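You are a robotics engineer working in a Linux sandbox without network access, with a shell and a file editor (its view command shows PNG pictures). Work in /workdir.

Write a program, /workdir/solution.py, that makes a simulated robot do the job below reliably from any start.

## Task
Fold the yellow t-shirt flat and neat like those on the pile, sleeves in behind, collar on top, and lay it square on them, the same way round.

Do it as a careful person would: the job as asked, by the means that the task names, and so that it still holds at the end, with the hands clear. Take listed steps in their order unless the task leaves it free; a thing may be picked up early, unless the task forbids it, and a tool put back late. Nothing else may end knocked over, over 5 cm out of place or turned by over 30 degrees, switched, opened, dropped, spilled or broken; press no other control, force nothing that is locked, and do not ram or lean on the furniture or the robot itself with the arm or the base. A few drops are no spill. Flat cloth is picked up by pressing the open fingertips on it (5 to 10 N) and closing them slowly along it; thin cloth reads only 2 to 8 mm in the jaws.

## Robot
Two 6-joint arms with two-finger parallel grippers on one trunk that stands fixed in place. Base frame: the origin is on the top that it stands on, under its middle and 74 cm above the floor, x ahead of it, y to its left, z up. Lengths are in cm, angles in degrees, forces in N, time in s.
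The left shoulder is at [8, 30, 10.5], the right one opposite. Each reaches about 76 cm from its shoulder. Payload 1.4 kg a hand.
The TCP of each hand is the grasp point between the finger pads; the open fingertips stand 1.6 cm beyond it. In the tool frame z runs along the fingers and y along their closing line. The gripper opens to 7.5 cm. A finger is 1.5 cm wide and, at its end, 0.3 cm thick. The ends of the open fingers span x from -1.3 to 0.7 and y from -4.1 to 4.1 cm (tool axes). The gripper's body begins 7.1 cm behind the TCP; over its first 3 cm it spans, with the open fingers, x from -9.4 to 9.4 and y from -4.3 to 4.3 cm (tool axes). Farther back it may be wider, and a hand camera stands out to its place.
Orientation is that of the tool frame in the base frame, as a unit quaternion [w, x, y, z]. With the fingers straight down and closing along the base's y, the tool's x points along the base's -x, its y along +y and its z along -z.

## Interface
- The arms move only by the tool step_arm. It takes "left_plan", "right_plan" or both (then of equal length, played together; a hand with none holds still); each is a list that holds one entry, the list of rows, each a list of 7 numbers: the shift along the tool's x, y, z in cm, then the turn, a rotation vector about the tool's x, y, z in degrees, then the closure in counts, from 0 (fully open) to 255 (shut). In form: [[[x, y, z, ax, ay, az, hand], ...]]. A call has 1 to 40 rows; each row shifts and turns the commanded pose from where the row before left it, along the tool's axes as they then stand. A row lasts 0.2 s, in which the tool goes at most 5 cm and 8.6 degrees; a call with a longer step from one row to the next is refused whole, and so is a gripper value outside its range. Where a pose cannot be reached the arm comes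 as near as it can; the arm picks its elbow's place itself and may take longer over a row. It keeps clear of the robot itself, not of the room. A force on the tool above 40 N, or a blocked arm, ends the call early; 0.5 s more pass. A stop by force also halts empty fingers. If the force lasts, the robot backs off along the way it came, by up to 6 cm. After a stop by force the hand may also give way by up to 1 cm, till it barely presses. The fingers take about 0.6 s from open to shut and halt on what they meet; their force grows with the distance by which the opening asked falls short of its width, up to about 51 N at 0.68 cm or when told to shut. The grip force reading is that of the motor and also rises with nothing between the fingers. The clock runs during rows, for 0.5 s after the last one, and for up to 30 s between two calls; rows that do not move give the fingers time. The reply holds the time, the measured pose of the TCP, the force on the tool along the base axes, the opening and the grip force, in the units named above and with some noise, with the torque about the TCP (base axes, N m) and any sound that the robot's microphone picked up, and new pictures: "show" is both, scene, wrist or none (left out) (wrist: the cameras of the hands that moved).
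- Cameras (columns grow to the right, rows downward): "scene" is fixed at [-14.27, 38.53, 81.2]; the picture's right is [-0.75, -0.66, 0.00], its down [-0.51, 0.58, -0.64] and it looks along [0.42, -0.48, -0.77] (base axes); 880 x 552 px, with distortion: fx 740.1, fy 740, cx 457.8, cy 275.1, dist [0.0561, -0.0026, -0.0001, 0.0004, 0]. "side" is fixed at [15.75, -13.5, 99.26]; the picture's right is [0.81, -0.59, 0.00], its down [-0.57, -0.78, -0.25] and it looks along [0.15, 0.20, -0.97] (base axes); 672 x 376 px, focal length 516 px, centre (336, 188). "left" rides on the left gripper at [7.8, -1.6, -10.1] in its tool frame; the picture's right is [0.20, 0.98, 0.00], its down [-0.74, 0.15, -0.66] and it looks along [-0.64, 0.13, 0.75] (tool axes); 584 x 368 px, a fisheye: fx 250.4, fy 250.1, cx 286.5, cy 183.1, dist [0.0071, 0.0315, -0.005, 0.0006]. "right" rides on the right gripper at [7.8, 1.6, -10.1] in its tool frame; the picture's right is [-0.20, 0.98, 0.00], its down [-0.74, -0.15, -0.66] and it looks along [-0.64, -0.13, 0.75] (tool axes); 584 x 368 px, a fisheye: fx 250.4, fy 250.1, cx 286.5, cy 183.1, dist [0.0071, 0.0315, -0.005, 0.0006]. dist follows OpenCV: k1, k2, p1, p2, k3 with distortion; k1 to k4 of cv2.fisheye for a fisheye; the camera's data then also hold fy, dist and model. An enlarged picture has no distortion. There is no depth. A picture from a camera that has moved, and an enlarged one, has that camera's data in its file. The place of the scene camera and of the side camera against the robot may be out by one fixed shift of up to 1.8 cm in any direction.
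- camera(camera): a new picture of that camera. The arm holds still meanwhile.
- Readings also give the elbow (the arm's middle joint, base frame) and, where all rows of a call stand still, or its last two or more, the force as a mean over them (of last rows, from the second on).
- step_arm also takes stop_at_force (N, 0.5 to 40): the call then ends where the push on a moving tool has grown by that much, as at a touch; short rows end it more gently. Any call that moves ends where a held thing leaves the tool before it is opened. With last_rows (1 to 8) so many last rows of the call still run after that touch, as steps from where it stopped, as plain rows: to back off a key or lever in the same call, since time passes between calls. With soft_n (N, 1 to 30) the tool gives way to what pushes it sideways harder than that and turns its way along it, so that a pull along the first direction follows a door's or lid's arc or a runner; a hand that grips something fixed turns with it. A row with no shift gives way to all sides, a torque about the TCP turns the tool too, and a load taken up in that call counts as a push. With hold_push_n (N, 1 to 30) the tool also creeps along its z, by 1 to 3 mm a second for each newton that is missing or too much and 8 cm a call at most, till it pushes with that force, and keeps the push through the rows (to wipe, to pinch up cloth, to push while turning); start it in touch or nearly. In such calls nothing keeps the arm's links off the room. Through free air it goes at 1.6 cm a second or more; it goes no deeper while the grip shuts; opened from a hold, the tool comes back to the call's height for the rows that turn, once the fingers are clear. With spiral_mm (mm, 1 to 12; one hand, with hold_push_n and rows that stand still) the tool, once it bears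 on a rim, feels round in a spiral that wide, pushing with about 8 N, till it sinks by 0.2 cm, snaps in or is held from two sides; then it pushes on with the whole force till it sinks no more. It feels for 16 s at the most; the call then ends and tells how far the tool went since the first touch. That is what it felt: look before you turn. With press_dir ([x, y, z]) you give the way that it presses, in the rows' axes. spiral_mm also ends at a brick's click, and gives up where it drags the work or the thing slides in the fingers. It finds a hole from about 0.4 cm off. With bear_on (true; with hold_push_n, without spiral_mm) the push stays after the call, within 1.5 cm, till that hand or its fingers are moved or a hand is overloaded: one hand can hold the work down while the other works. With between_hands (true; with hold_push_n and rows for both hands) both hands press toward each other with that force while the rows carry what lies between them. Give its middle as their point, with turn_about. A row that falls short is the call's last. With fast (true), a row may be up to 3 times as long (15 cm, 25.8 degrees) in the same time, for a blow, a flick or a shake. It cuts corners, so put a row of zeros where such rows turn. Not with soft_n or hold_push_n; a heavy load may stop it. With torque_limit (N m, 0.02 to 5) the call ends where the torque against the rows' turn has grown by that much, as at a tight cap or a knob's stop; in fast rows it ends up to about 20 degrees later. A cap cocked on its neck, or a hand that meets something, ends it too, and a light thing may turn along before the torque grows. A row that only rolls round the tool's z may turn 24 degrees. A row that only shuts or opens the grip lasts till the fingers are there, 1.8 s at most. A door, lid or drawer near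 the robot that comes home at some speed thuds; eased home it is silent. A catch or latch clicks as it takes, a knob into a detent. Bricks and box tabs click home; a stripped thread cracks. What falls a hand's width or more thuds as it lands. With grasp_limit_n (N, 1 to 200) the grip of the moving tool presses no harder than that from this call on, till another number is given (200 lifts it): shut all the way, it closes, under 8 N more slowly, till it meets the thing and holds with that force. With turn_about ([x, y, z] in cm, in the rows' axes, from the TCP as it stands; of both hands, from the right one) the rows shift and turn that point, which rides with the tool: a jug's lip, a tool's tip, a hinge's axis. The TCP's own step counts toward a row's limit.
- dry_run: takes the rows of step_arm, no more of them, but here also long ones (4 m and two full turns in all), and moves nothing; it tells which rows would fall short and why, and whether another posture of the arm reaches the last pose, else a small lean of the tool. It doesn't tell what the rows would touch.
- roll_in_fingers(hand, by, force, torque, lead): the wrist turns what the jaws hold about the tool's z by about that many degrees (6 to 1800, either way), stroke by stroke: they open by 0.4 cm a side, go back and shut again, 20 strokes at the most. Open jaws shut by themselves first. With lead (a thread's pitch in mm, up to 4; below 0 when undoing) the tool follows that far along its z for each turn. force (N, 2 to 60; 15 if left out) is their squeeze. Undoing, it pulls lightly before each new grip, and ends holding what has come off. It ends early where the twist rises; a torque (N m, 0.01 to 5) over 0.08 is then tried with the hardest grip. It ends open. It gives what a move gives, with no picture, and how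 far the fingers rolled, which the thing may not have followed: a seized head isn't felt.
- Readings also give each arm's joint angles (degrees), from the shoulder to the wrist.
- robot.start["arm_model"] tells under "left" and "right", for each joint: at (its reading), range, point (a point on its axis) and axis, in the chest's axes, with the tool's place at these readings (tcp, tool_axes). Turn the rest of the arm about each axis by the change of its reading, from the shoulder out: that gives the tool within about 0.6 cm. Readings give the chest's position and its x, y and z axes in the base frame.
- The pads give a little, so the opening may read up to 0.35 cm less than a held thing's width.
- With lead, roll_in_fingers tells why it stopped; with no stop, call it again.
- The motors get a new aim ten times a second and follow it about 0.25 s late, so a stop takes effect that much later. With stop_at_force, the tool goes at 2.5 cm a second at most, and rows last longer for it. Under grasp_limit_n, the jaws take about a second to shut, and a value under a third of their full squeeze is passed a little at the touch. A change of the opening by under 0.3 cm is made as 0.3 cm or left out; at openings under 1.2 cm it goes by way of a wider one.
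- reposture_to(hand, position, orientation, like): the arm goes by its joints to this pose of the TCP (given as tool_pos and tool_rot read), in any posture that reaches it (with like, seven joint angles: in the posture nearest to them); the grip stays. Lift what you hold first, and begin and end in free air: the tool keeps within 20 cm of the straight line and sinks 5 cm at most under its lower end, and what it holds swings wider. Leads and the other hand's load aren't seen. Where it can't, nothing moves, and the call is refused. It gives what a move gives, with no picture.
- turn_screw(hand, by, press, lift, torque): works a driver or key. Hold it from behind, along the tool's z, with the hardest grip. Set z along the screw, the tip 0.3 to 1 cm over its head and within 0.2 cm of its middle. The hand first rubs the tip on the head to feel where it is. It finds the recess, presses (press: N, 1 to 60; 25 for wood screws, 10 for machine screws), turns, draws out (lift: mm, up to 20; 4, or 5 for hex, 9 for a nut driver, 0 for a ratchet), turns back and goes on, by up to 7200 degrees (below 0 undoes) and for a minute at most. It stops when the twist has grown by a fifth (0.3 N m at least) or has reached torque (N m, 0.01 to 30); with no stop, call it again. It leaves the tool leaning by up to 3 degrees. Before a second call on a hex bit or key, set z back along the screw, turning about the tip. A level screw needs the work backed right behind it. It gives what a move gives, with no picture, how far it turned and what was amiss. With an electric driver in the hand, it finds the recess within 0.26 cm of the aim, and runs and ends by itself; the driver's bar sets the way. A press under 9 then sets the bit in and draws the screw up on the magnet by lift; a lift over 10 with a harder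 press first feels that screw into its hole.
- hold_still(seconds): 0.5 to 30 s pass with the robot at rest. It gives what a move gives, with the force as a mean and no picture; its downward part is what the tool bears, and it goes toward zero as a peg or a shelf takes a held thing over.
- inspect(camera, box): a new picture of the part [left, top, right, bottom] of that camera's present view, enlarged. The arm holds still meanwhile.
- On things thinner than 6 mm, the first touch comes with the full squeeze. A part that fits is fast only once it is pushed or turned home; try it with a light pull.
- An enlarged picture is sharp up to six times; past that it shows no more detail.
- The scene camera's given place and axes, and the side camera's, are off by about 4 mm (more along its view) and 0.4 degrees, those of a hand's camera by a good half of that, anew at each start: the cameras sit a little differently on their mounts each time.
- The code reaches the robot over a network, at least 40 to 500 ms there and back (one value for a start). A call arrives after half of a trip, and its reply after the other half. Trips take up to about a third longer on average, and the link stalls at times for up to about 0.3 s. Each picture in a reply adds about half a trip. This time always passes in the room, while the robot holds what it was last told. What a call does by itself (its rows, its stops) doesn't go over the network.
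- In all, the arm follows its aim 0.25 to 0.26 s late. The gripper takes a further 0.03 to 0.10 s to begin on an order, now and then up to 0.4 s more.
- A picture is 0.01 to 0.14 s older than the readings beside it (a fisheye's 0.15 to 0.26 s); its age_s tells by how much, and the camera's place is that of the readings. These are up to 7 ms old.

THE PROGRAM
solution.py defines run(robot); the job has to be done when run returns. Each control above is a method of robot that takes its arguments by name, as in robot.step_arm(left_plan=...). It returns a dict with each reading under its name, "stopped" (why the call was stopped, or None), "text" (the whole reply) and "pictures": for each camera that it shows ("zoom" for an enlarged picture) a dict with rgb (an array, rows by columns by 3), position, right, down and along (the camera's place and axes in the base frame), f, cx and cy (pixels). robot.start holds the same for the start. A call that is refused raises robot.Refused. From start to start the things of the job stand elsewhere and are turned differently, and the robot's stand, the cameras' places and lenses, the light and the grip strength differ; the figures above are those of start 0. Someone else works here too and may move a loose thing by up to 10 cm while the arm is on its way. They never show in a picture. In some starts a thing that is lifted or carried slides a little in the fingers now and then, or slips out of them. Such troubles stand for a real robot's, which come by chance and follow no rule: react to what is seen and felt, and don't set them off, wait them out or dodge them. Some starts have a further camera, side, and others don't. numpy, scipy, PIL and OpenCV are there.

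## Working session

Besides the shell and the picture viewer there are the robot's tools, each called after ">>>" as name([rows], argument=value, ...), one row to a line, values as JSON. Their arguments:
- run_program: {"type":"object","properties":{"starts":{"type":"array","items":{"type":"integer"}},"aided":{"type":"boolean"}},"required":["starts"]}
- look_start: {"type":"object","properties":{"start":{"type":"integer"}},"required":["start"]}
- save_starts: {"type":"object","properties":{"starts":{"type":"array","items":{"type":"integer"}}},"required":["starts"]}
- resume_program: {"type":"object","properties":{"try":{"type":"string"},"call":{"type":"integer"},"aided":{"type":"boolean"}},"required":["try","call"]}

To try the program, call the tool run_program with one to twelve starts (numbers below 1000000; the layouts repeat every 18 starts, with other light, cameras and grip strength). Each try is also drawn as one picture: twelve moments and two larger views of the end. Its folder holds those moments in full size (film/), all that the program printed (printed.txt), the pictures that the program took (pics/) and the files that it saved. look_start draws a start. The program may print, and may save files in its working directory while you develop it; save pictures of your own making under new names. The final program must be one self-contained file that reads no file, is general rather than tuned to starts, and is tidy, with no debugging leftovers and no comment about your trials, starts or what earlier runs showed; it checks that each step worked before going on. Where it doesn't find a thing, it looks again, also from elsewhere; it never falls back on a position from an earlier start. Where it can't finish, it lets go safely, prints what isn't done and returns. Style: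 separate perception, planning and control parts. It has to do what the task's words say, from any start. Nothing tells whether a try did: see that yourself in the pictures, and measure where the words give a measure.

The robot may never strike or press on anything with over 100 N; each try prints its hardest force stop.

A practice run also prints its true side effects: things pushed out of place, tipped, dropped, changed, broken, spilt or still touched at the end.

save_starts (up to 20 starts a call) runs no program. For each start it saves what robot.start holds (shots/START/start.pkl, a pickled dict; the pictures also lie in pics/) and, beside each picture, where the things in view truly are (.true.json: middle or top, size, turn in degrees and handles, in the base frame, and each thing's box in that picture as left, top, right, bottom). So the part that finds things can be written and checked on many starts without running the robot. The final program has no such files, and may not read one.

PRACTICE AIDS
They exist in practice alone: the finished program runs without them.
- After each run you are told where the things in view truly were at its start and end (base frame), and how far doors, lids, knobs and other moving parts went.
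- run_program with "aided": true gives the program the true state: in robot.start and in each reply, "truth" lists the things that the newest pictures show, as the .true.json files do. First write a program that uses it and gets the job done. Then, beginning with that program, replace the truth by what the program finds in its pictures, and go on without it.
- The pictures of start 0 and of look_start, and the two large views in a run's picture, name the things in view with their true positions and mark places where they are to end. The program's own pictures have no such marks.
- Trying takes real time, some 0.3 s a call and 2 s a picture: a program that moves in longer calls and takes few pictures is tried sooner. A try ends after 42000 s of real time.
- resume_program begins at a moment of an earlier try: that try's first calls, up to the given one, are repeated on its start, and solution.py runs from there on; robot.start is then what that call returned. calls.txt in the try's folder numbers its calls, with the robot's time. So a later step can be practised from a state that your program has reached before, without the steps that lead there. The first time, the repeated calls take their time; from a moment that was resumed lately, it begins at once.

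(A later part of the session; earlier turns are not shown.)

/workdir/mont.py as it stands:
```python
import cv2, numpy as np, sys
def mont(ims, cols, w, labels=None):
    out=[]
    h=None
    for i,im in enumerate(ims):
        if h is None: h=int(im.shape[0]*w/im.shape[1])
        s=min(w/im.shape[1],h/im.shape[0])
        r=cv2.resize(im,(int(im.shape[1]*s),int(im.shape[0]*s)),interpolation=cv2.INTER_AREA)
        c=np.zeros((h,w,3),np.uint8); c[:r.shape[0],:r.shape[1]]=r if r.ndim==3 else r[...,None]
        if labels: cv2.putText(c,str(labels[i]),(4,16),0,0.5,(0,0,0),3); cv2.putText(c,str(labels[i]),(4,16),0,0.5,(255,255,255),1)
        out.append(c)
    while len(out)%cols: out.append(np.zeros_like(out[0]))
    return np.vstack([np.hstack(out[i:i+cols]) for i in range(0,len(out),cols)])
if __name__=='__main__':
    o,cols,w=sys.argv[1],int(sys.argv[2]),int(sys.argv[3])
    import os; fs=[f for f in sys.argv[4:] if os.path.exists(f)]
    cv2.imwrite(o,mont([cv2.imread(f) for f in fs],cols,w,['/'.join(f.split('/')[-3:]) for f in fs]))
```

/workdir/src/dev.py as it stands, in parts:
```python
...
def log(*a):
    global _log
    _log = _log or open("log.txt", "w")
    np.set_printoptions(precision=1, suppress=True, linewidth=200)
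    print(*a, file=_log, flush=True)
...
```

View /workdir/tmp/a.jpg

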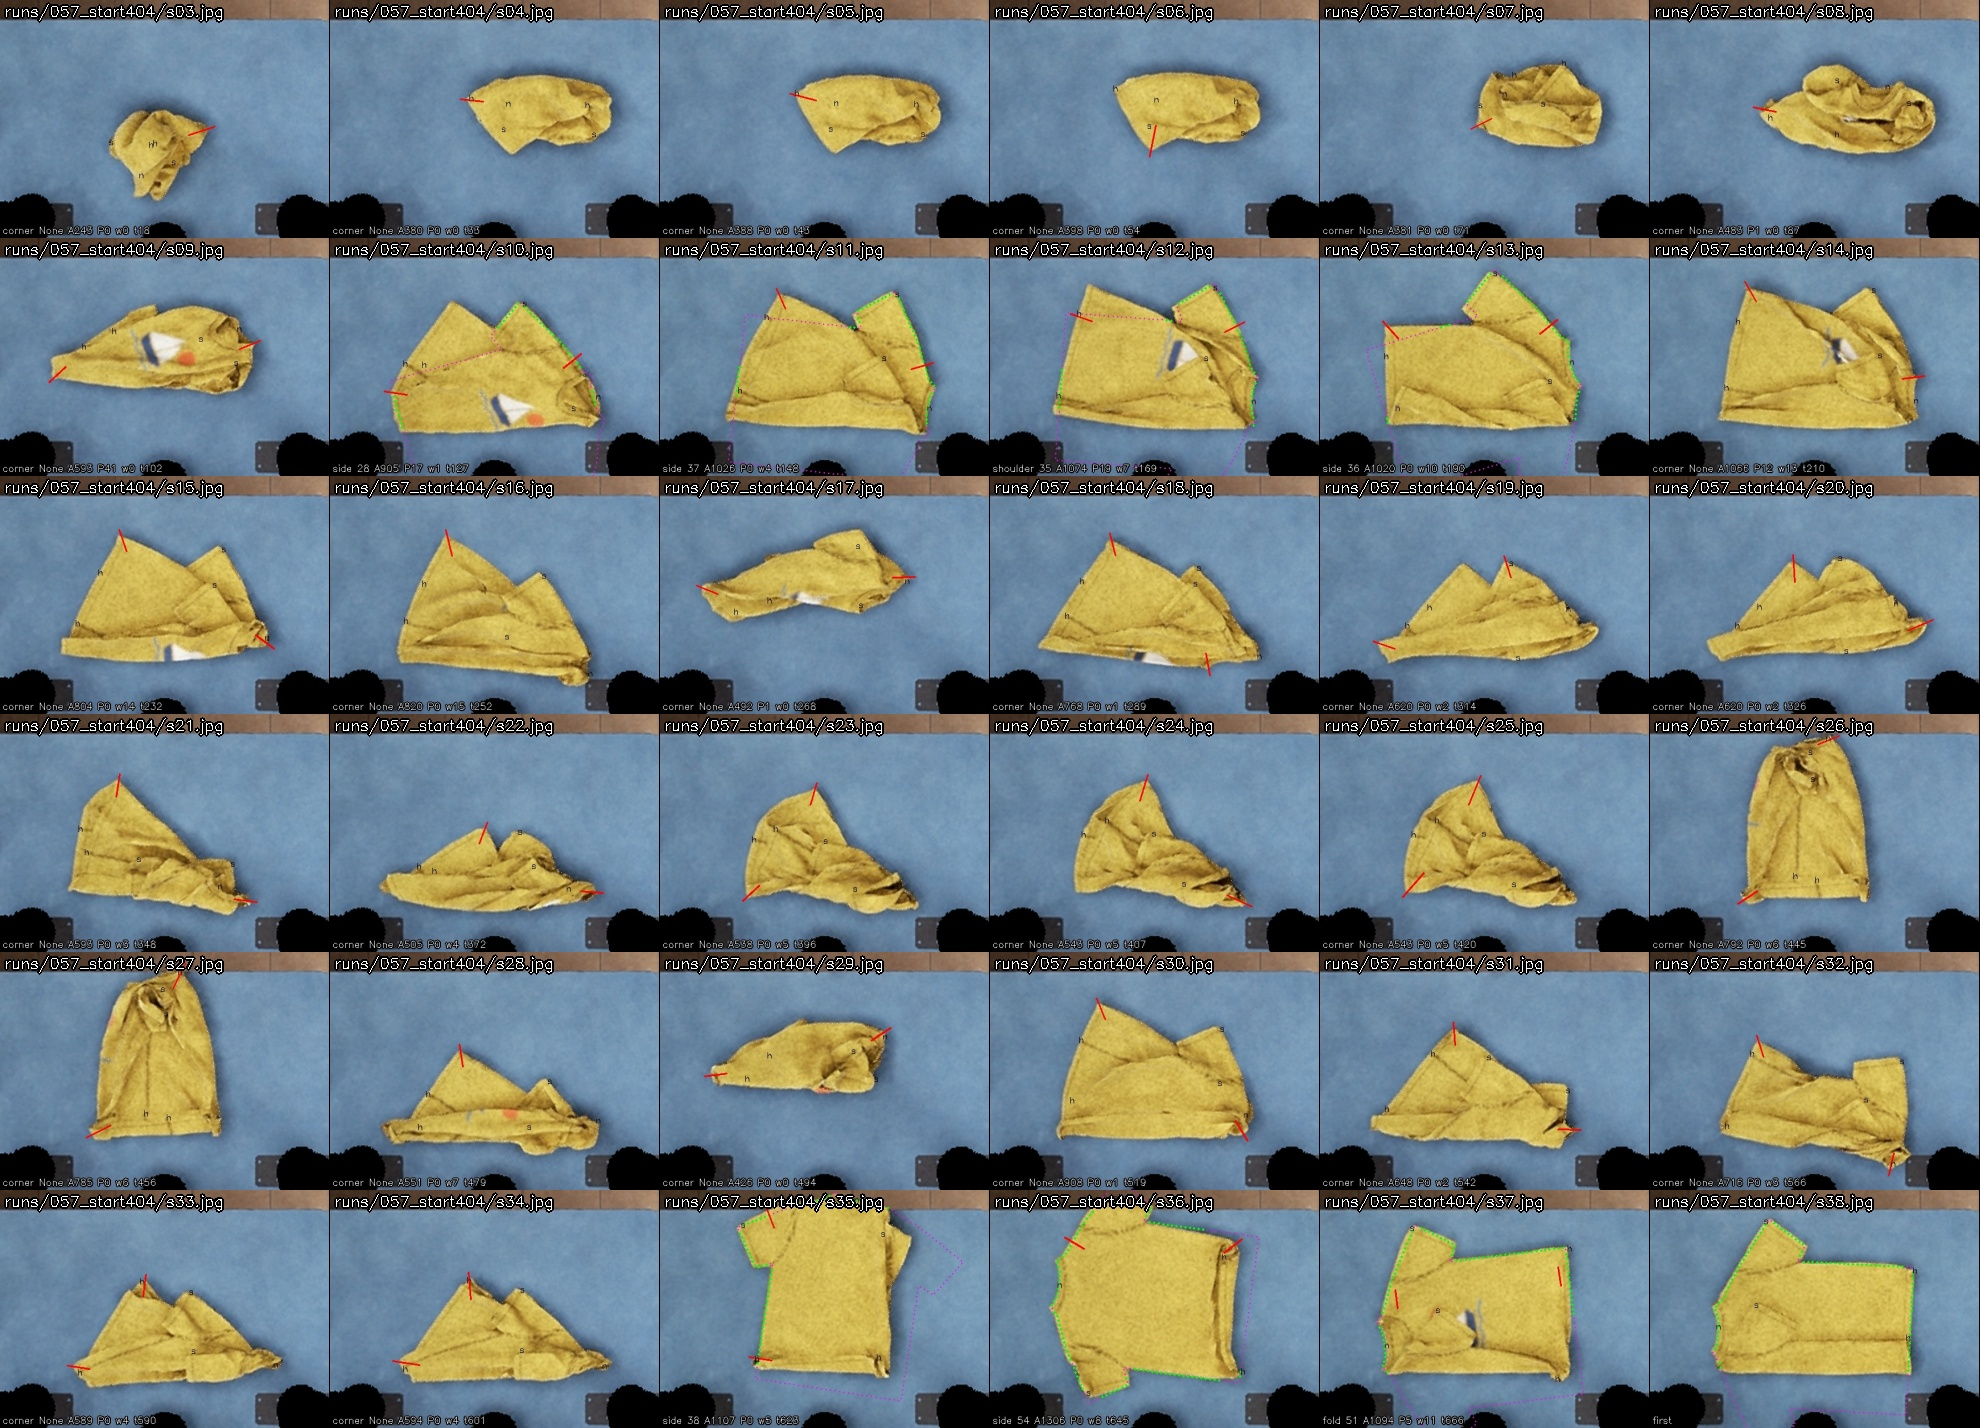

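```bash
cd /workdir && python mont.py tmp/a.jpg 7 285 $(ls runs/057_start406/s*.jpg | sed -n 8,42p); grep -E "NOTE (near|flaw)|TROUBLE|== s" runs/057_start406/log.txt | cut -c1-60 | sed -n 8,75p | tr '\n' '|'; grep -E "NOTE (near|flaw)|TROUBLE" runs/057_start40[2578]/log.txt runs/057_start410/log.txt | grep -B1 -E "flaw [1-9]" | cut -c10-70
```

```text
== s08 shoulder 44 A1151 P0 w7 t95 [(array([41. , 15.7]), -5|== s09 fold 50 A1249 P45 w10 t112 [(array([ 35. , -20.4]), 1|== s10 first []|NOTE near 9.0 9.8 0.2|NOTE flaw 0.73|== s11 first []|NOTE near 8.3 10.4 0.3|NOTE flaw 1.19|== s12 fold 51 A1158 P0 w12 t143 [(array([ 28.1, -16.1]), 17|== s13 fold 52 A1173 P26 w14 t165 [(array([ 32.5, -18.3]), 1|== s14 first []|NOTE near 8.0 10.0 0.0|NOTE flaw 1.37|== s15 fold 49 A1134 P0 w16 t186 [(array([ 32. , -19.2]), 17|== s16 fold 48 A1143 P33 w18 t209 [(array([ 33.4, -18.3]), 1|== s17 first []|NOTE near 7.8 10.3 0.3|NOTE flaw 1.48|== s18 sleeve 47 A1139 P0 w20 t230 [(array([40.9, -5.6]), 61|== s19 corner None A410 P0 w0 t249 [(array([23.6, 13. ]), 86|== s20 side 49 A1013 P18 w1 t273 [(array([18.1, 19.6]), 48, |== s21 fold 45 A1155 P0 w4 t291 [(array([ 29.9, -20.9]), 167|== s22 fold 51 A1150 P29 w6 t313 [(array([ 33.3, -17.4]), 17|== s23 first []|NOTE near 8.5 9.8 0.2|NOTE flaw 1.03|== s24 fold 48 A1134 P0 w8 t335 [(array([ 32.5, -18.6]), 176|TROUBLE a hand holds only one layer|== s25 fold 44 A1076 P0 w8 t349 [(array([ 32.9, -18.3]), 179|TROUBLE a hand holds only one layer|== s26 side 39 A1036 P0 w8 t364 [(array([17.2, 19.6]), 127, |== s27 fold 50 A1077 P0 w11 t382 [(array([ 29.5, -18.3]), 17|== s28 fold 52 A1156 P30 w13 t404 [(array([ 33. , -16.9]), 1|== s29 first []|NOTE near 8.3 9.9 0.4|NOTE flaw 1.17|== s30 fold 49 A1138 P0 w15 t426 [(array([ 32.6, -18.4]), 17|TROUBLE a hand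 holds only one layer|== s31 fold 46 A1090 P0 w15 t440 [(array([ 32.8, -18. ]), 17|== s32 fold 52 A1095 P33 w17 t462 [(array([ 32.4, -16.3]), 1|== s33 first []|NOTE near 6.1 9.3 0.2|NOTE flaw 2.61|== s34 sleeve 44 A1073 P0 w19 t484 [(array([ 44.6, -13.1]), |== s35 corner None A439 P33 w0 t498 [(array([33.6, 18.5]), 6|== s36 corner 36 A990 P0 w1 t517 [(array([40. , 16.1]), 43, |== s37 side 42 A1133 P47 w4 t535 [(array([41.7, 19. ]), 122,|== s38 shoulder 36 A1077 P46 w7 t555 [(array([43.9, 12.5]), |== s39 side 37 A1069 P0 w10 t573 [(array([28.2, 22.9]), 75, |== s40 fold 56 A1137 P11 w13 t592 [(array([29. , 19.9]), 8, |TROUBLE a hand holds only one layer|== s41 side 39 A1071 P10 w13 t606 [(array([30.2, 20.3]), 77,|== s42 fold 53 A1146 P0 w16 t628 [(array([29.8, 21.4]), 8, 4|TROUBLE a hand holds only one layer|== s43 sleeve 39 A1103 P0 w16 t642 [(array([42.8, 18. ]), 51|== s44 corner None A488 P0 w0 t656 [(array([26.5, 24.5]), 47|== s45 side 44 A898 P4 w1 t676 [(array([40. ,  5.1]), 13, np|== s46 side 39 A999 P0 w4 t695 [(array([28.9, 19.8]), 70, np|== s47 fold 54 A1134 P8 w7 t714 [(array([28.6, 20.9]), 9, 4.|== s48 first []|NOTE near 8.5 7.9 0.2|NOTE flaw 0.48|== s49 first []|NOTE near 8.3 8.4 0.4|NOTE flaw 0.35|NOTE flaw 0.43|== s50 track [ 1.8 -0.3] 0.4 for [2.  0.2] []|== s51 strip []|start402/log.txt:NOTE flaw 0.36
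start402/log.txt:NOTE flaw 1.09

start405/log.txt:NOTE near 8.3 12.0 0.3
start405/log.txt:NOTE flaw 1.46

start405/log.txt:NOTE flaw 0.53
start405/log.txt:NOTE flaw 1.54

start407/log.txt:NOTE near 7.8 7.8 0.1
start407/log.txt:NOTE flaw 1.47
start407/log.txt:NOTE near 5.4 8.7 0.3
start407/log.txt:NOTE flaw 3.12

start408/log.txt:NOTE near 7.9 9.3 0.3
start408/log.txt:NOTE flaw 1.4
start408/log.txt:NOTE near 7.2 10.3 0.2
start408/log.txt:NOTE flaw 1.91
start408/log.txt:NOTE near 6.0 9.5 0.4
start408/log.txt:NOTE flaw 2.68

start410/log.txt:NOTE near 7.6 9.6 0.3
start410/log.txt:NOTE flaw 1.64
```

View /workdir/tmp/a.jpg

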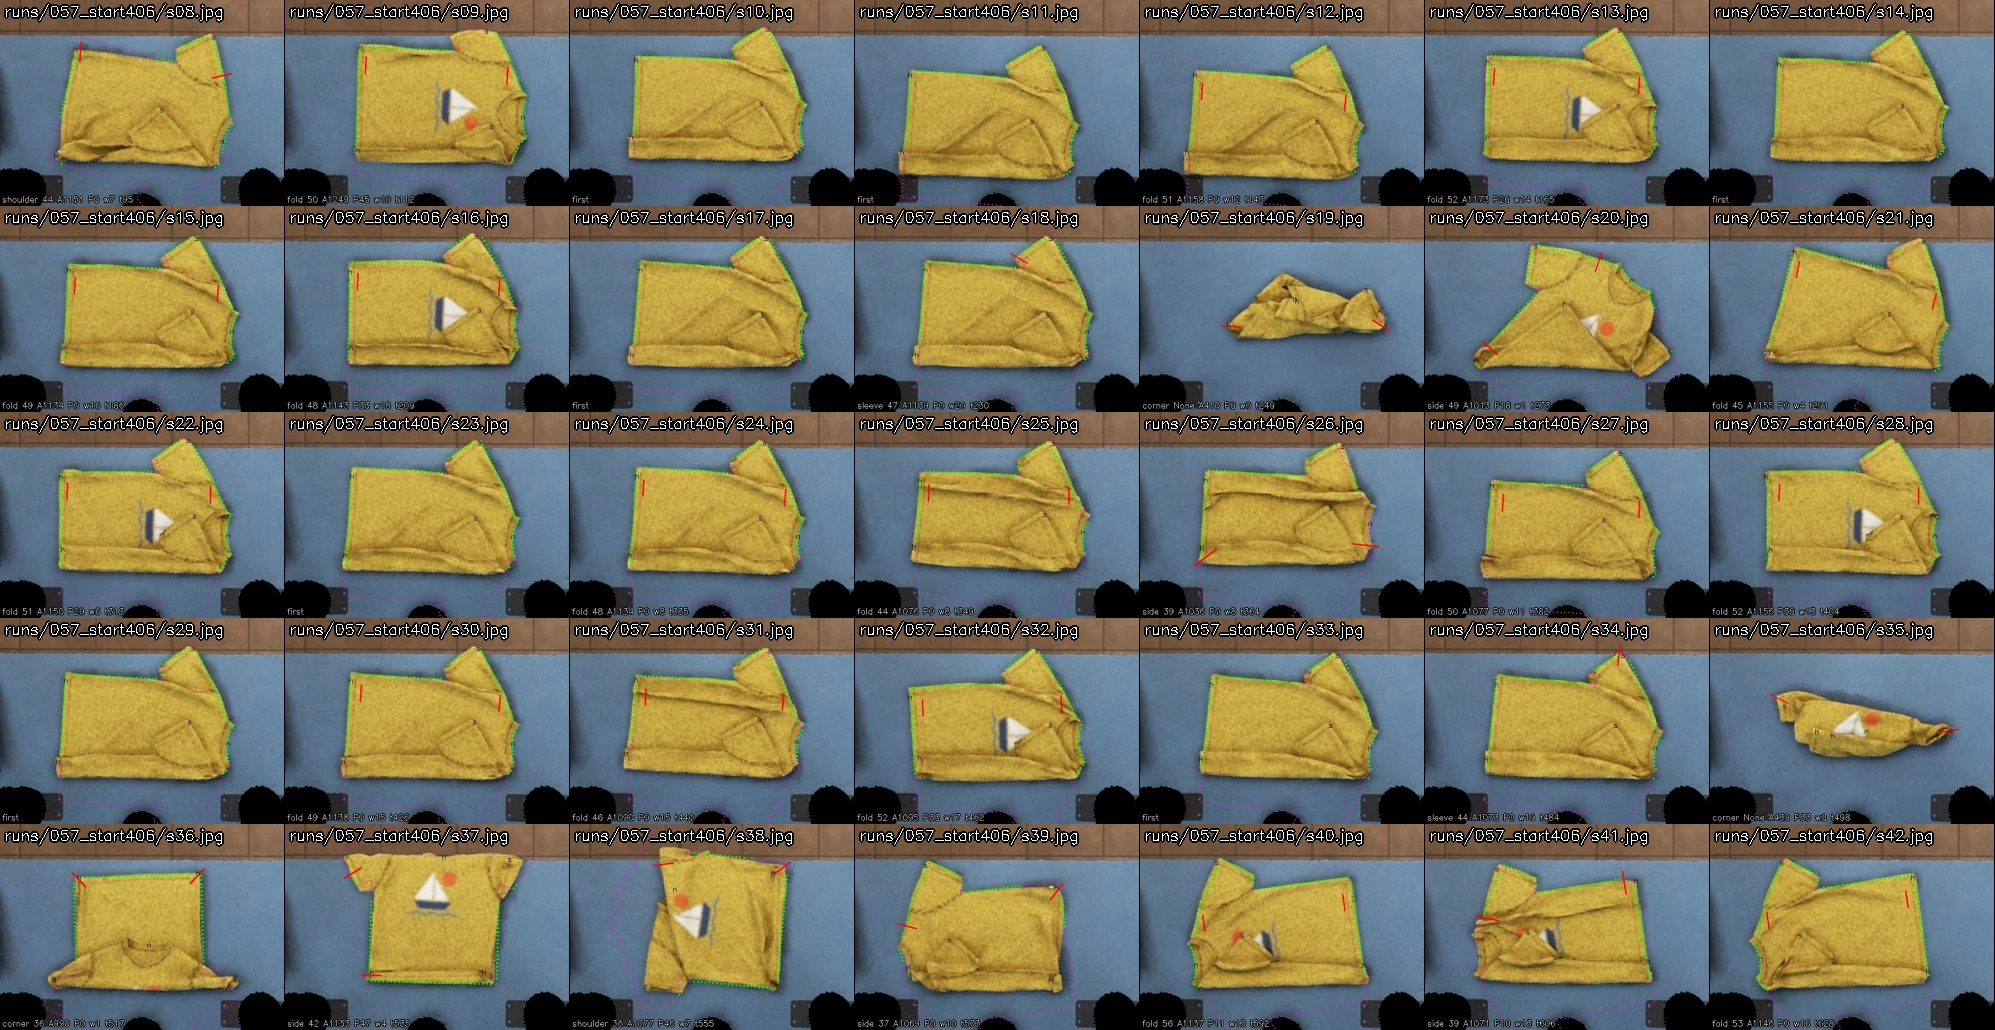

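```bash
cd /workdir && cat > tmp/q14.py <<'E'
import glob,re,os,numpy as np
np.set_printoptions(precision=1,suppress=True,linewidth=200)
rows=[]
for d in sorted(glob.glob('runs/04[0-9]_*')+glob.glob('runs/05[3789]_*')+glob.glob('runs/06*')):
    if not os.path.exists(d+'/log.txt') or 'resum' in d: continue
    L=open(d+'/log.txt').read().split('\n'); fresh=False; out=[]
    n=int(d.split('start')[1].split('_')[0])
    for l in L:
        m=re.match(r'== s\d+ fold .* w(\d+) t\d+ \[\(array\(\[(.*?)\]',l)
        if m: p=np.array(m[2].split(','),float); wear=int(m[1]); fresh=True
        if l.startswith('NOTE near') and fresh:
            t,b,_=map(float,l.split()[2:]); right=p[1]<0; want=9.45+(0.6 if right else -0.6); fresh=False
            rows.append((n,right,wear,t-want,b-want,p[0],len(out))); out.append('%s w%d %.1f %.1f'%('R' if right else 'L',wear,t-want,b-want))
    if len(out)>1: print(d[5:],' | '.join(out))
R=np.array(rows,float)
for r in (0,1):
    S=R[R[:,1]==r]; print('right' if r else 'left',len(S),'median',np.median(S[:,3:5],0),'sd',S[:,3:5].std(0),np.percentile(S[:,3],[5,25,75,95]),np.percentile(S[:,4],[5,25,75,95]))
    F=S[S[:,6]==0]; print('  first',len(F),np.median(F[:,3:5],0),F[:,3:5].std(0))
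    for lo,hi in ((0,7),(7,10),(10,14),(14,30)):
        W=S[(S[:,2]>=lo)&(S[:,2]<hi)]; print('  wear',lo,len(W),np.median(W[:,3:5],0),W[:,3:5].std(0))
E
python tmp/q14.py; grep -n -A22 "^def folded_edge" src/b_percept.py; grep -n -A14 "^def local_shift" src/b_percept.py
```

```text
041_start106 R w7 1.4 1.1 | R w11 0.2 0.6
041_start95 R w9 -2.4 -0.9 | R w13 -2.1 -0.9
043_start121 R w3 -0.7 -0.1 | R w7 -0.2 -0.4
043_start151 R w7 0.9 -0.5 | L w6 1.8 0.8
043_start187 R w11 -0.1 0.7 | R w15 -1.4 -0.0
047_start109 L w4 2.2 1.7 | L w13 -1.2 1.3 | L w12 1.3 0.8
047_start112 L w10 1.2 0.8 | L w6 0.8 0.6
047_start113 L w7 2.1 1.5 | R w14 -1.7 -1.0
047_start114 R w4 0.8 0.7 | R w7 1.0 -0.1 | L w10 1.2 1.7
047_start116 L w6 2.0 0.6 | L w16 1.3 0.7
047_start118 L w17 1.8 0.3 | R w3 -0.5 -1.3
047_start120 R w6 0.6 -0.3 | R w9 0.5 -0.6
047_start123 L w7 0.6 0.3 | L w15 1.0 1.2
047_start124 L w6 1.7 1.2 | R w4 -0.3 -0.7
047_start139 R w6 -0.5 -1.4 | L w16 0.6 0.3
047_start140 R w4 -0.5 -0.5 | R w4 0.8 -0.3 | R w9 -2.3 -1.5 | R w13 -3.6 -1.4 | R w17 -4.1 -0.1
053_start342 L w9 -0.8 0.8 | L w7 0.8 0.3 | L w5 -0.5 0.1
053_start343 R w4 1.1 0.2 | R w8 0.5 1.7 | R w12 1.3 0.6
053_start353 R w7 0.3 -0.6 | L w10 0.7 0.2
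057_start402 R w9 -0.4 -0.0 | R w13 0.4 0.6 | L w11 -0.8 1.0
057_start405 R w10 -0.6 0.5 | L w14 0.7 -0.4
057_start406 R w10 -1.0 -0.2 | R w14 -2.0 -0.0 | R w18 -2.2 0.3 | R w6 -1.5 -0.2 | R w13 -1.7 -0.1 | R w17 -3.9 -0.7 | L w7 -0.3 -0.9
057_start407 L w9 0.2 -0.5 | R w7 -2.2 -2.2 | R w12 -4.6 -1.3 | R w4 -0.5 -1.4
057_start408 R w4 -2.1 -0.7 | R w8 -2.8 0.3 | R w12 -4.0 -0.5 | R w7 -0.0 -0.1
057_start409 R w7 -0.7 -0.7 | R w13 0.1 -0.4
057_start410 R w5 -2.4 -0.4 | R w9 -0.8 0.3
left 37 median [0.7 0.6] sd [0.9 0.8] [-0.8 -0.3  1.3  2. ] [-1.   0.1  0.8  1.5]
  first 23 [0.5 0.6] [1.  0.8]
  wear 0 9 [0.8 0.6] [0.9 0.8]
  wear 7 10 [0.9 0.5] [0.9 0.7]
  wear 10 10 [-0.3  0.7] [1.  0.9]
  wear 14 8 [0.6 0.3] [0.6 0.8]
right 77 median [-0.5 -0.1] sd [1.3 1.1] [-3.7 -1.5  0.2  0.9] [-1.4 -0.6  0.3  0.9]
  first 48 [-0.5 -0.1] [0.9 1.2]
  wear 0 21 [-0.5 -0.4] [1.  0.6]
  wear 7 29 [-0.5 -0.1] [1.1 0.8]
  wear 10 19 [-0.7  0.3] [1.6 1.7]
  wear 14 8 [-1.9 -0.1] [1.4 0.5]
337:def folded_edge(outline, frame, side):
338-    """How far a shirt's folded side lies from its middle line at the collar and at the hem, and by how much it bulges."""
339-    (x, y), facing = (frame.local(outline.rim) * [1, side]).T, side * turned(outline.normals, -frame.angle)[:, 1]
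340-    slope, offset = median_line(x[facing > 0.8], y[facing > 0.8])
341-    return offset + slope * np.array([0, SHIRT_LENGTH]), (y - slope * x - offset).max()
342-
343-
344-def fit_slab(outline, angle):
345-    """The rectangle of a folded shirt whose length runs from the collar roughly in this direction."""
346-    frame = Frame(GRID[outline.mask].mean(0), angle)
347-    for _ in range(3):
348-        (x, y), facing = frame.local(outline.rim).T, turned(outline.normals, -frame.angle)
349-        sides = [(side * facing[:, 1] > 0.8) & (side * y > 0) for side in (1, -1)]
350-        (left_slope, left), (right_slope, right) = (median_line(x[side], y[side]) for side in sides)
351-        frame = Frame(frame.place([0, (left + right) / 2]), frame.angle + np.degrees((left_slope + right_slope) / 2))
352-    end = (facing[:, 0] > 0.8) & (x > 0)
353-    skew, far = median_line(y[end], x[end])
354-    near = np.sort(x)[2]
355-    slab = Slab(frame.place([near, 0]), frame.angle, far - near, left - right)
356-    slab.taper, slab.skew = (left_slope - right_slope) * slab.length, skew * slab.width
357-    slab.overhang = slab.outside(outline.rim).max()
358-    slab.fill = outline.mask[slab.outside(GRID) < 0].mean()
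359-    slab.collar = local_shift(outline, slab, length(OPEN.points) < 7.5, 4.6)[1]
279:def local_shift(outline, frame, part, reach):
280-    """How far a part of the pattern (a mask of its points) has to be shifted, in the frame's axes, to lie on the rim."""
281-    axis = np.arange(-reach, reach + 0.01, 0.2)
282-    shifts = grid_of(axis, axis)
283-    tree = cKDTree(np.c_[frame.local(outline.rim), turned(outline.normals, -frame.angle)])
284-    gaps = tree.query(np.c_[OPEN.points, OPEN.normals][part] + np.c_[shifts, 0 * shifts][:, None])[0]
285-    return shifts[np.argmin(np.minimum(gaps, 1.2).mean(1) + 0.01 * length(shifts))]
286-
287-
288-@dataclass
289-class Slab(Frame):
290-    """A folded shirt as a rectangle, with what spoils that shape."""
291-    length: float = FOLDED_LENGTH
292-    width: float = FOLDED_WIDTH
293-    taper: float = 0.0
```

```bash
cd /workdir && sed -i 's/rows.append((n,right,wear,t-want,b-want,p\[0\],len(out)))/rows.append((n,right,wear,t-want,b-want,p[0],len(out),int(d[5:8])))/' tmp/q14.py && cat >> tmp/q14.py <<'E'
for b in sorted(set(R[:,7])):
    for r in (0,1):
        S=R[(R[:,1]==r)&(R[:,7]==b)]
        if len(S): print(b,'R' if r else 'L',len(S),np.median(S[:,3:5],0),S[:,3],S[:,4])
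E
python tmp/q14.py | tail -14; for d in tmp/src_ctx*; do echo $d; grep -A3 "^def fold_line" $d/c_plan.py | tail -2 | head -1; grep -A3 "def fold_shift" $d/c_plan.py | tail -2| head -1; done
```

```text
  wear 10 19 [-0.7  0.3] [1.6 1.7]
  wear 14 8 [-1.9 -0.1] [1.4 0.5]
41.0 L 3 [0.5 0.6] [-0.8  1.1  0.5] [0.6 0.2 1.2]
41.0 R 11 [-0.7  0.6] [-0.  -0.9 -0.7  1.4  0.2 -1.8  0.4  0.1 -2.4 -2.1 -1.3] [-0.7 -0.2 -1.   1.1  0.6  0.9  0.8  0.7 -0.9 -0.9  0.6]
43.0 L 2 [1.4 0.9] [1.  1.8] [1.  0.8]
43.0 R 13 [-0.6 -0.1] [-0.7 -0.2 -0.6  0.1 -2.1  0.9 -0.9  0.5 -0.7 -0.1 -1.4  0.2 -1. ] [-0.1 -0.4 -0.4  0.2 -0.4 -0.5  0.3  0.4 -1.1  0.7 -0.  -0.4  0.4]
46.0 L 2 [1. 0.] [0.5 1.6] [-0.8  0.8]
46.0 R 9 [-0.5 -0. ] [-0.7 -1.3  0.6 -1.6  0.7 -0.2  0.9 -0.5 -1.3] [-0.  -0.1 -0.  -1.  -0.4  0.1  0.9 -0.3  0.8]
47.0 L 15 [1.3 0.8] [ 2.2 -1.2  1.3  1.2  0.8  2.1  1.2  2.   1.3  1.8  0.6  1.   1.7  1.6  0.6] [1.7 1.3 0.8 0.8 0.6 1.5 1.7 0.6 0.7 0.3 0.3 1.2 1.2 0.7 0.3]
47.0 R 13 [-0.5 -0.6] [-1.7  0.8  1.  -0.5  0.6  0.5 -0.3 -0.5 -0.5  0.8 -2.3 -3.6 -4.1] [-1.   0.7 -0.1 -1.3 -0.3 -0.6 -0.7 -1.4 -0.5 -0.3 -1.5 -1.4 -0.1]
53.0 L 8 [-0.3  0.1] [-0.8  0.8 -0.5 -0.3 -0.3  0.3  0.7 -0.8] [ 0.8  0.3  0.1 -0.4 -0.5 -1.   0.2  0.6]
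53.0 R 9 [0.4 0.5] [ 1.1  0.5  1.3  0.5 -0.4  0.4  0.3 -1.1  0.1] [ 0.2  1.7  0.6  0.6 -0.8  0.5 -0.6  6.8  0.2]
57.0 L 7 [ 0.1 -0.4] [ 0.3 -0.7 -0.8  0.1  0.7 -0.3  0.2] [-0.   0.5  1.  -1.8 -0.4 -0.9 -0.5]
57.0 R 22 [-1.3 -0.2] [-0.4  0.4 -0.2 -0.6 -1.  -2.  -2.2 -1.5 -1.7 -3.9 -2.2 -4.6 -0.5 -2.1 -2.8 -4.  -0.  -0.7  0.1 -2.4 -0.8 -0.7] [-0.   0.6 -0.2  0.5 -0.2 -0.   0.3 -0.2 -0.1 -0.7 -2.2 -1.3 -1.4 -0.7  0.3 -0.5 -0.1 -0.7 -0.4 -0.4  0.3  0.3]
tmp/src_ctx10
    return np.array([[3.3, side * 10.9], [SHIRT_LENGTH, side * 10.9]])
tmp/src_ctx11
    return np.array([[3.3, side * 10.9], [SHIRT_LENGTH, side * 10.9]])
tmp/src_ctx12
    return np.array([[3.0, side * 10.1], [SHIRT_LENGTH, side * 11.1]])
tmp/src_ctx13
    return np.array([[3.0, side * 10.1], [SHIRT_LENGTH, side * 11.1]])
tmp/src_ctx14
    return np.array([[3.0, side * 10.1], [SHIRT_LENGTH, side * 11.1]])
tmp/src_ctx15
    return np.array([[3.0, side * 10.1], [SHIRT_LENGTH, side * 11.1]])
tmp/src_ctx16
    return np.array([[3.0, side * 10.1], [SHIRT_LENGTH, side * 11.1]])
tmp/src_ctx17
    return np.array([[2.8, side * 9.5], [SHIRT_LENGTH, side * 10.6]])
        return -0.6 * self.open_side()
tmp/src_ctx4
    return np.array([[2.7, side * FOLDED_WIDTH / 2], [PATTERN.LENGTH, side * FOLDED_WIDTH / 2]])
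tmp/src_ctx5
    return np.array([[2.9, side * 10.0], [SHIRT_LENGTH, side * 10.0]])
tmp/src_ctx6
    return np.array([[2.9, side * 10.2], [SHIRT_LENGTH, side * 10.4]])
tmp/src_ctx7
    return np.array([[2.9, side * 10.2], [SHIRT_LENGTH, side * 10.4]])
tmp/src_ctx8
    return np.array([[3.3, side * 10.9], [SHIRT_LENGTH, side * 10.9]])
```

```bash
cd /workdir && for d in runs/057_*; do echo $d $(awk '/^== s.* fold /{f=1;n=0} f&&/^t=/{n++} f&&n==2&&/ aim /{for(i=1;i<=NF;i++) if($i=="w") printf "%s ",$(i+1)} f&&n==3{f=0;printf "| "}' $d/log.txt); done; grep -B3 "no cloth" runs/057_*/log.txt | grep " aim " | cut -c10-140
```

```text
runs/057_start400 0.33 0.42 |
runs/057_start401 0.29 0.29 | 0.35 0.38 |
runs/057_start402 0.33 0.38 | 0.33 0.42 | 0.29 0.38 | 0.35 0.38 | 0.42 0.35 | 0.36 0.23 | 0.42 0.31 | 0.45 0.39 |
runs/057_start403 0.36 0.5 |
runs/057_start404 0.31 0.4 |
runs/057_start405 0.41 0.41 | 0.44 0.3 | 0.37 0.37 | 0.3 0.33 |
runs/057_start406 0.39 0.44 | 0.39 0.36 | 0.39 0.44 | 0.44 0.29 | 0.34 0.49 | 0.29 0.39 | 0.31 0.44 | 0.36 0.21 | 0.18 0.31 | 0.29 0.36 | 0.36 0.42 | 0.36 0.21 | 0.47 0.36 | 0.39 0.39 | 0.29 0.23 | 0.39 0.18 | 0.36 0.42 |
runs/057_start407 0.43 0.36 | 0.29 0.41 | 0.36 0.38 | 0.36 0.41 | 0.36 0.36 |
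runs/057_start408 0.37 0.39 | 0.39 0.44 | 0.44 0.35 | 0.39 0.39 | 0.44 0.39 | 0.41 0.41 | 0.39 0.3 | 0.37 0.39 | 0.39 0.35 | 0.37 0.35 | 0.3 0.39 |
runs/057_start409 0.45 0.42 | 0.35 0.35 | 0.4 0.33 | 0.3 0.38 | 0.35 0.35 |
runs/057_start410 0.36 0.41 | 0.43 0.41 | 0.38 0.41 |
runs/057_start411 0.37 0.41 | 0.34 0.34 |
start404/log.txt-    left aim [32.1  5.   3.  -5.2  0.  -0.   0. ] err [-0.1 -0.2 -0.5] w 0.0 F [-2.2, 0.9, -0.9]
start404/log.txt-    left aim [ 32.9   4.8   3.  -14.5   0.   -0.    0. ] err [-0.1 -0.3 -0.4] w 0.0 F [-0.6, 1.7, -1.2]
start404/log.txt-    left aim [ 17.1  22.2   3.  -19.1 -14.2   4.9   0. ] err [ 0.1 -0.1 -0.5] w 0.0 F [0.1, -0.7, -1.3]
start404/log.txt-    right aim [ 34.3  -5.    3.  107.4  -0.    0.    0. ] err [ 0.2  0.1 -0.8] w 0.25 F [0.0, 0.7, -2.0]
start404/log.txt-    left aim [14.8 16.2  3.  42.6  0.   0.   0. ] err [-0.1 -0.3 -0.5] w 0.0 F [0.3, 0.0, -1.8]
start404/log.txt-    right aim [36.7  2.4  3.  73.8  0.   0.   0. ] err [0.4 0.8 0.7] w 0.28 F [-3.3, -3.3, -0.8]
start404/log.txt-    left aim [13.9 14.7  3.  32.5  0.   0.   0. ] err [-0.2 -0.1 -0.4] w 0.0 F [1.0, 0.5, -1.5]
start404/log.txt-    right aim [48.4 -3.   3.  22.6 13.8  5.8  0. ] err [0.2 0.9 0.7] w 0.34 F [-4.4, -2.5, -0.6]
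start404/log.txt-    left aim [15.2 19.   3.  -9.5  0.  -0.   0. ] err [ 0.1 -0.3 -0.5] w 0.0 F [1.9, -0.1, -1.3]
start404/log.txt-    right aim [33.2  4.4  3.  82.8  0.9  7.4  0. ] err [-0.6  0.5 -0.2] w 0.22 F [-2.5, -2.2, -1.0]
start405/log.txt-    left aim [28.5 28.2  3.  -8.3  0.  -0.   0. ] err [ 0.  -0.4 -0.6] w 0.0 F [0.4, -0.2, -1.0]
start405/log.txt-    right aim [ 35.3 -18.5   3.   20.1   0.    0.    0. ] err [-0.2  0.3 -0.9] w 0.22 F [-0.3, 0.2, -0.9]
start405/log.txt-    left aim [ 38.2  19.5   3.  -97.   -0.   -0.    0. ] err [-0.1  0.1 -1. ] w 0.0 F [-0.2, 0.1, -1.7]
start405/log.txt-    right aim [ 27.3 -17.9   3.   15.2   0.    0.    0. ] err [-0.   0.3 -0.6] w 0.3 F [1.5, -0.7, -1.6]
start405/log.txt-    left aim [12.1 17.6  3.   9.4  0.   0.   0. ] err [ 0.  -0.3 -0.3] w 0.0 F [0.1, 0.4, -1.6]
start405/log.txt-    right aim [ 38.8 -17.6   3.   38.7   0.    0.    0. ] err [-0.3  0.5 -1.1] w 0.22 F [0.2, 0.2, -1.7]
start405/log.txt-    left aim [ 32.2  29.8   3.  -25.9   0.   -0.    0. ] err [ 0.2 -0.3 -0.8] w 0.0 F [0.1, 0.5, -1.7]
start405/log.txt-    right aim [ 29.6 -12.1   3.  -16.6   0.   -0.    0. ] err [-0.   0.6 -0.9] w 0.26 F [-0.5, 0.4, -0.8]
start405/log.txt-    left aim [ 31.6  29.6   3.  -14.6   0.   -0.    0. ] err [ 0.  -0.2 -0.6] w 0.0 F [0.4, 0.3, -0.6]
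start405/log.txt-    right aim [ 29.1 -12.7   3.  -17.2   0.   -0.    0. ] err [ 0.   0.4 -0.7] w 0.3 F [0.2, 0.7, -1.0]
start405/log.txt-    left aim [26.4 17.   3.  -9.   0.  -0.   0. ] err [ 0.1 -0.2 -0.5] w 0.0 F [0.2, -0.9, -1.0]
start405/log.txt-    right aim [ 29.7 -26.2   3.   12.7   0.    0.    0. ] err [-0.1  0.3 -0.6] w 0.26 F [-0.9, 0.3, -1.6]
start405/log.txt-    left aim [19.3 25.1  3.  34.7  0.   0.   0. ] err [ 0.4 -0.2 -0.4] w 0.0 F [-0.1, -0.8, -0.7]
start405/log.txt-    right aim [ 35.6 -11.3   3.   64.    0.    0.    0. ] err [-0.1  0.5 -0.8] w 0.3 F [-1.3, -0.1, -1.6]
start405/log.txt-    left aim [20.  24.2  3.  37.4  0.   0.   0. ] err [-0.2 -0.1 -0.2] w 0.0 F [-0.3, 0.3, -1.3]
start405/log.txt-    right aim [ 35.9 -11.6   3.   62.    0.    0.    0. ] err [-0.5  0.3 -1.1] w 0.3 F [-0.7, 1.5, -2.1]
start409/log.txt-    left aim [15.  17.6  1.5 35.2  0.   0.   0. ] err [ 0.4 -1.   0.4] w 0.25 F [2.3, -2.1, 0.6]
start409/log.txt-    right aim [ 16.5 -33.4   1.5  -1.2 -15.   30.    0. ] err [-0.3  0.2  0. ] w 0.07 F [-1.9, 2.2, -1.3]
start409/log.txt-    left aim [28.6 17.9  3.   8.8  0.   0.   0. ] err [ 0.2 -0.4 -0.7] w 0.3 F [-0.8, -1.5, -1.0]
start409/log.txt-    right aim [ 32.9 -24.5   3.    9.4   0.    0.    0. ] err [-0.1  0.3 -0.9] w 0.0 F [0.1, 0.5, -2.1]
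start409/log.txt-    left aim [ 27.1   1.2   3.  -44.5   0.   -0.    0. ] err [ 0.3  0.3 -0.5] w 0.0 F [-0.9, 1.5, -2.1]
start409/log.txt-    left aim [  34.8    5.4    3.  -106.3   -0.    -0.     0. ] err [-0.4  0.  -0.9] w 0.3 F [-0.9, 0.0, -1.1]
start409/log.txt-    right aim [ 20.1 -29.5   3.    6.  -22.4  -2.3   0. ] err [ 0.3  0.1 -0.5] w 0.0 F [-0.8, 0.4, -1.0]
```

```bash
cd /workdir && grep -E "NOTE edges|NOTE packet|== s.* laid" runs/05[37]_*/log.txt | sed 's/runs.//; s/.log.txt//; s/NOTE packet.*/----/' | awk '/laid/{printf "%s ", $0; next} /edges/{sub(/.*NOTE/,""); print; next} {print "--"}' | cut -c1-190
```

```text
--
053_start342:== s41 laid [-1.7  0.5] -4 P42 []  edges [-1.7 -0.4 -1.9  1.9] creases 25.1875 flaw 2.29
053_start342:== s42 laid [-1.7  0.2] -3 P46 []  edges [-1.7 -0.7 -1.5  1.6] creases 15.8125 flaw 1.44
053_start342:== s43 laid [-1.7  0.3] -3 P46 []  edges [-1.5 -0.7 -1.6  1.4] creases 16.0 flaw 1.45
053_start342:== s44 laid [-1.5  1. ] -5 P46 []  edges [-1.  -0.3 -1.   1.9] creases 7.6875 flaw 0.75
--
053_start343:== s30 laid [-0.2 -0. ] 3 P46 []  edges [-0.4 -1.6  0.1  1.8] creases 15.6875 flaw 1.43
053_start343:== s31 laid [0.2 0.1] 3 P49 []  edges [-0.  -1.4  0.4  1.8] creases 6.6875 flaw 1.03
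053_start343:== s32 laid [0.1 0.2] 3 P49 []  edges [-0.  -1.3  0.2  1.8] creases 7.1875 flaw 0.97
053_start343:== s33 laid [0.1 0.3] 3 P49 []  edges [-0.3 -1.1  0.2  1.9] creases 3.625 flaw 0.85
--
053_start344:== s26 laid [-0.6 -0.3] -2 P47 []  edges [-0.8 -0.8 -0.3  0.7] creases 17.75 flaw 1.61
053_start344:== s27 laid [-0.5 -0.2] -1 P51 []  edges [-0.8 -0.9  0.2  0.5] creases 6.0625 flaw 0.59
053_start344:== s28 laid [-0.4 -0.1] -1 P52 []  edges [-0.7 -0.7  0.3  0.7] creases 5.5625 flaw 0.59
--
053_start345:== s29 laid [-0.9 -0.4] 5 P51 []  edges [-1.  -1.2 -0.   0.6] creases 5.8125 flaw 0.53
053_start345:== s30 laid [-0.7 -0.4] 5 P52 []  edges [-1.  -1.2  0.1  0.7] creases 5.0625 flaw 0.5
053_start345:== s31 laid [-0.7 -0.3] 5 P52 []  edges [-1.1 -1.1  0.1  0.8] creases 4.6875 flaw 0.5
--
053_start346:== s22 laid [-0.2  1.2] -1 P54 []  edges [-0.5  0.4  0.6  1.8] creases 19.0 flaw 1.73
053_start346:== s23 laid [0.  1.3] -1 P57 []  edges [-0.3  0.4  1.1  1.9] creases 10.1875 flaw 0.93
053_start346:== s24 laid [0.  1.2] -1 P57 []  edges [-0.2  0.4  1.1  1.9] creases 6.8125 flaw 0.74
--
053_start347:== s26 laid [ 0.4 -0.3] 6 P49 []  edges [-1.1 -2.   2.   1.1] creases 10.9375 flaw 0.99
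053_start347:== s27 laid [ 0.4 -0.3] 6 P51 []  edges [-0.9 -2.   2.   1.2] creases 3.125 flaw 0.8
--
--
--
053_start353:== s22 laid [-0.1 -1.8] -1 P50 []  edges [-0.2 -2.6  0.5 -0.7] creases 10.125 flaw 1.04
053_start353:== s23 laid [-0.  -1.8] -1 P50 []  edges [-0.1 -2.6  0.5 -0.7] creases 6.0 flaw 1.04
053_start353:== s24 laid [ 0.  -1.7] -1 P49 []  edges [-0.1 -2.6  0.7 -0.6] creases 6.0625 flaw 1.04
--
053_start353:== s48 laid [0.3 1.4] 2 P51 []  edges [-0.   0.3  1.   1.9] creases 15.875 flaw 1.44
053_start353:== s49 laid [0.4 1.5] 3 P55 []  edges [-0.   0.6  1.1  2.1] creases 9.875 flaw 0.9
053_start353:== s50 laid [0.3 1.5] 3 P56 []  edges [-0.   0.6  1.1  2.2] creases 6.6875 flaw 0.89
--
053_start355:== s36 laid [-0.2  1.7] -1 P49 []  edges [-1.1  1.5  0.6  2.1] creases 19.5625 flaw 1.78
053_start355:== s37 laid [0.1 1.9] -1 P52 []  edges [-0.8  1.7  0.9  2.3] creases 12.8125 flaw 1.16
053_start355:== s38 laid [0.1 1.9] -1 P52 []  edges [-0.8  1.7  0.9  2.3] creases 11.1875 flaw 1.02
053_start355:== s39 laid [0.  1.9] -1 P52 []  edges [-0.9  1.8  0.8  2.3] creases 8.0 flaw 0.92
--
--
057_start400:== s18 laid [-0.2  0.9] 2 P50 []  edges [-0.  -0.1 -0.2  2.1] creases 2.4375 flaw 0.86
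057_start400:== s19 laid [0. 1.] 2 P51 []  edges [ 0.2 -0.  -0.   2.2] creases 1.875 flaw 0.88
--
057_start401:== s32 laid [0.3 0.5] 4 P48 []  edges [ 0.2 -0.6  0.6  1.5] creases 4.75 flaw 0.68
057_start401:== s33 laid [0.3 0.5] 5 P49 []  edges [ 0.1 -0.5  0.6  1.8] creases 1.6875 flaw 0.7
--
057_start402:== s25 laid [-0.1  0.2] 0 P48 []  edges [-0.1 -0.5 -0.4  1. ] creases 21.3125 flaw 3.04
--
057_start402:== s47 laid [ 0.1 -0.6] -2 P47 []  edges [-0.9 -1.2  0.9  0.4] creases 5.875 flaw 0.84
057_start402:== s48 laid [ 0.2 -0.3] -2 P55 []  edges [-1.  -1.   1.6  0.6] creases 2.3125 flaw 0.65
--
057_start403:== s22 laid [-0.8 -1.2] 2 P48 []  edges [-1.  -2.3 -0.7  0.2] creases 2.125 flaw 0.93
057_start403:== s23 laid [-1.1 -1.3] 2 P48 []  edges [-1.4 -2.4 -0.9  0.1] creases 0.5 flaw 0.97
--
057_start404:== s50 laid [-0.3 -1.7] 3 P50 []  edges [-0.3 -3.3 -0.4 -0.6] creases 6.75 flaw 1.32
057_start404:== s51 laid [-0.3 -1.7] 2 P50 []  edges [-0.1 -3.2 -0.4 -0.6] creases 0.0 flaw 1.28
--
057_start406:== s59 laid [-0.2  1.2] 11 P49 []  edges [-0.6 -0.5  0.8  3.8] creases 11.625 flaw 1.66
057_start406:== s60 laid [-0.2  1.4] 12 P53 []  edges [-0.6 -0.4  0.8  3.9] creases 8.25 flaw 1.57
057_start406:== s61 laid [-0.2  1.6] 12 P52 []  edges [-0.6 -0.3  0.9  4.2] creases 2.625 flaw 1.68
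--
057_start407:== s24 laid [0.  2.1] -1 P52 []  edges [-0.6  1.6  0.8  2.3] creases 1.875 flaw 0.9
057_start407:== s25 laid [0.2 2.2] 0 P55 []  edges [-0.4  1.8  1.1  3.1] creases 1.375 flaw 1.22
--
057_start407:== s52 laid [-0.   0.9] 2 P51 []  edges [-0.4 -0.4  0.2  1.7] creases 9.875 flaw 1.41
057_start407:== s53 laid [-0.  1.] 2 P51 []  edges [-0.5 -0.2  0.2  1.9] creases 4.875 flaw 0.76
057_start407:== s54 laid [-0.1  1. ] 2 P52 []  edges [-0.6 -0.2  0.2  1.9] creases 2.75 flaw 0.76
--
057_start408:== s33 laid [-0.9 -3.1] 1 P56 []  edges [-2.  -4.2 -0.  -2.5] creases 25.0 flaw 3.57
057_start408:== s34 laid [-0.9 -3.2] 1 P57 []  edges [-2.  -4.4  0.2 -2.5] creases 24.8125 flaw 3.54
057_start408:== s35 laid [-0.9 -3.2] 1 P57 []  edges [-2.  -4.4  0.2 -2.5] creases 23.625 flaw 3.38
057_start408:== s36 laid [-1.  -3.2] 2 P58 []  edges [-2.1 -4.4  0.2 -2.4] creases 20.625 flaw 2.95
057_start408:== s37 laid [-1.  -3.2] 1 P58 []  edges [-2.  -4.3  0.2 -2.4] creases 18.0 flaw 2.57
057_start408:== s38 laid [-1.  -3.2] 2 P57 []  edges [-2.1 -4.3  0.3 -2.4] creases 14.3125 flaw 2.04
--
057_start409:== s40 laid [0.1 1.9] 4 P47 []  edges [0.1 1.1 0.3 3.3] creases 1.6875 flaw 1.3
057_start409:== s41 laid [0.3 1.9] 4 P46 []  edges [0.2 1.  0.5 3.3] creases 1.25 flaw 1.3
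--
057_start410:== s24 laid [ 0.4 -2.1] 1 P49 []  edges [ 0.4 -2.6  0.5 -1.7] creases 1.0625 flaw 1.04
057_start410:== s25 laid [ 0.6 -1.9] 1 P54 []  edges [ 0.2 -2.4  0.9 -1.5] creases 1.625 flaw 0.95
--
057_start411:== s22 laid [ 0.4 -0.5] -5 P52 []  edges [ 0.1 -1.8  1.6  0.6] creases 8.25 flaw 1.18
057_start411:== s23 laid [ 0.5 -0.5] -5 P54 []  edges [ 0.1 -1.8  1.6  0.6] creases 0.0625 flaw 0.7
```

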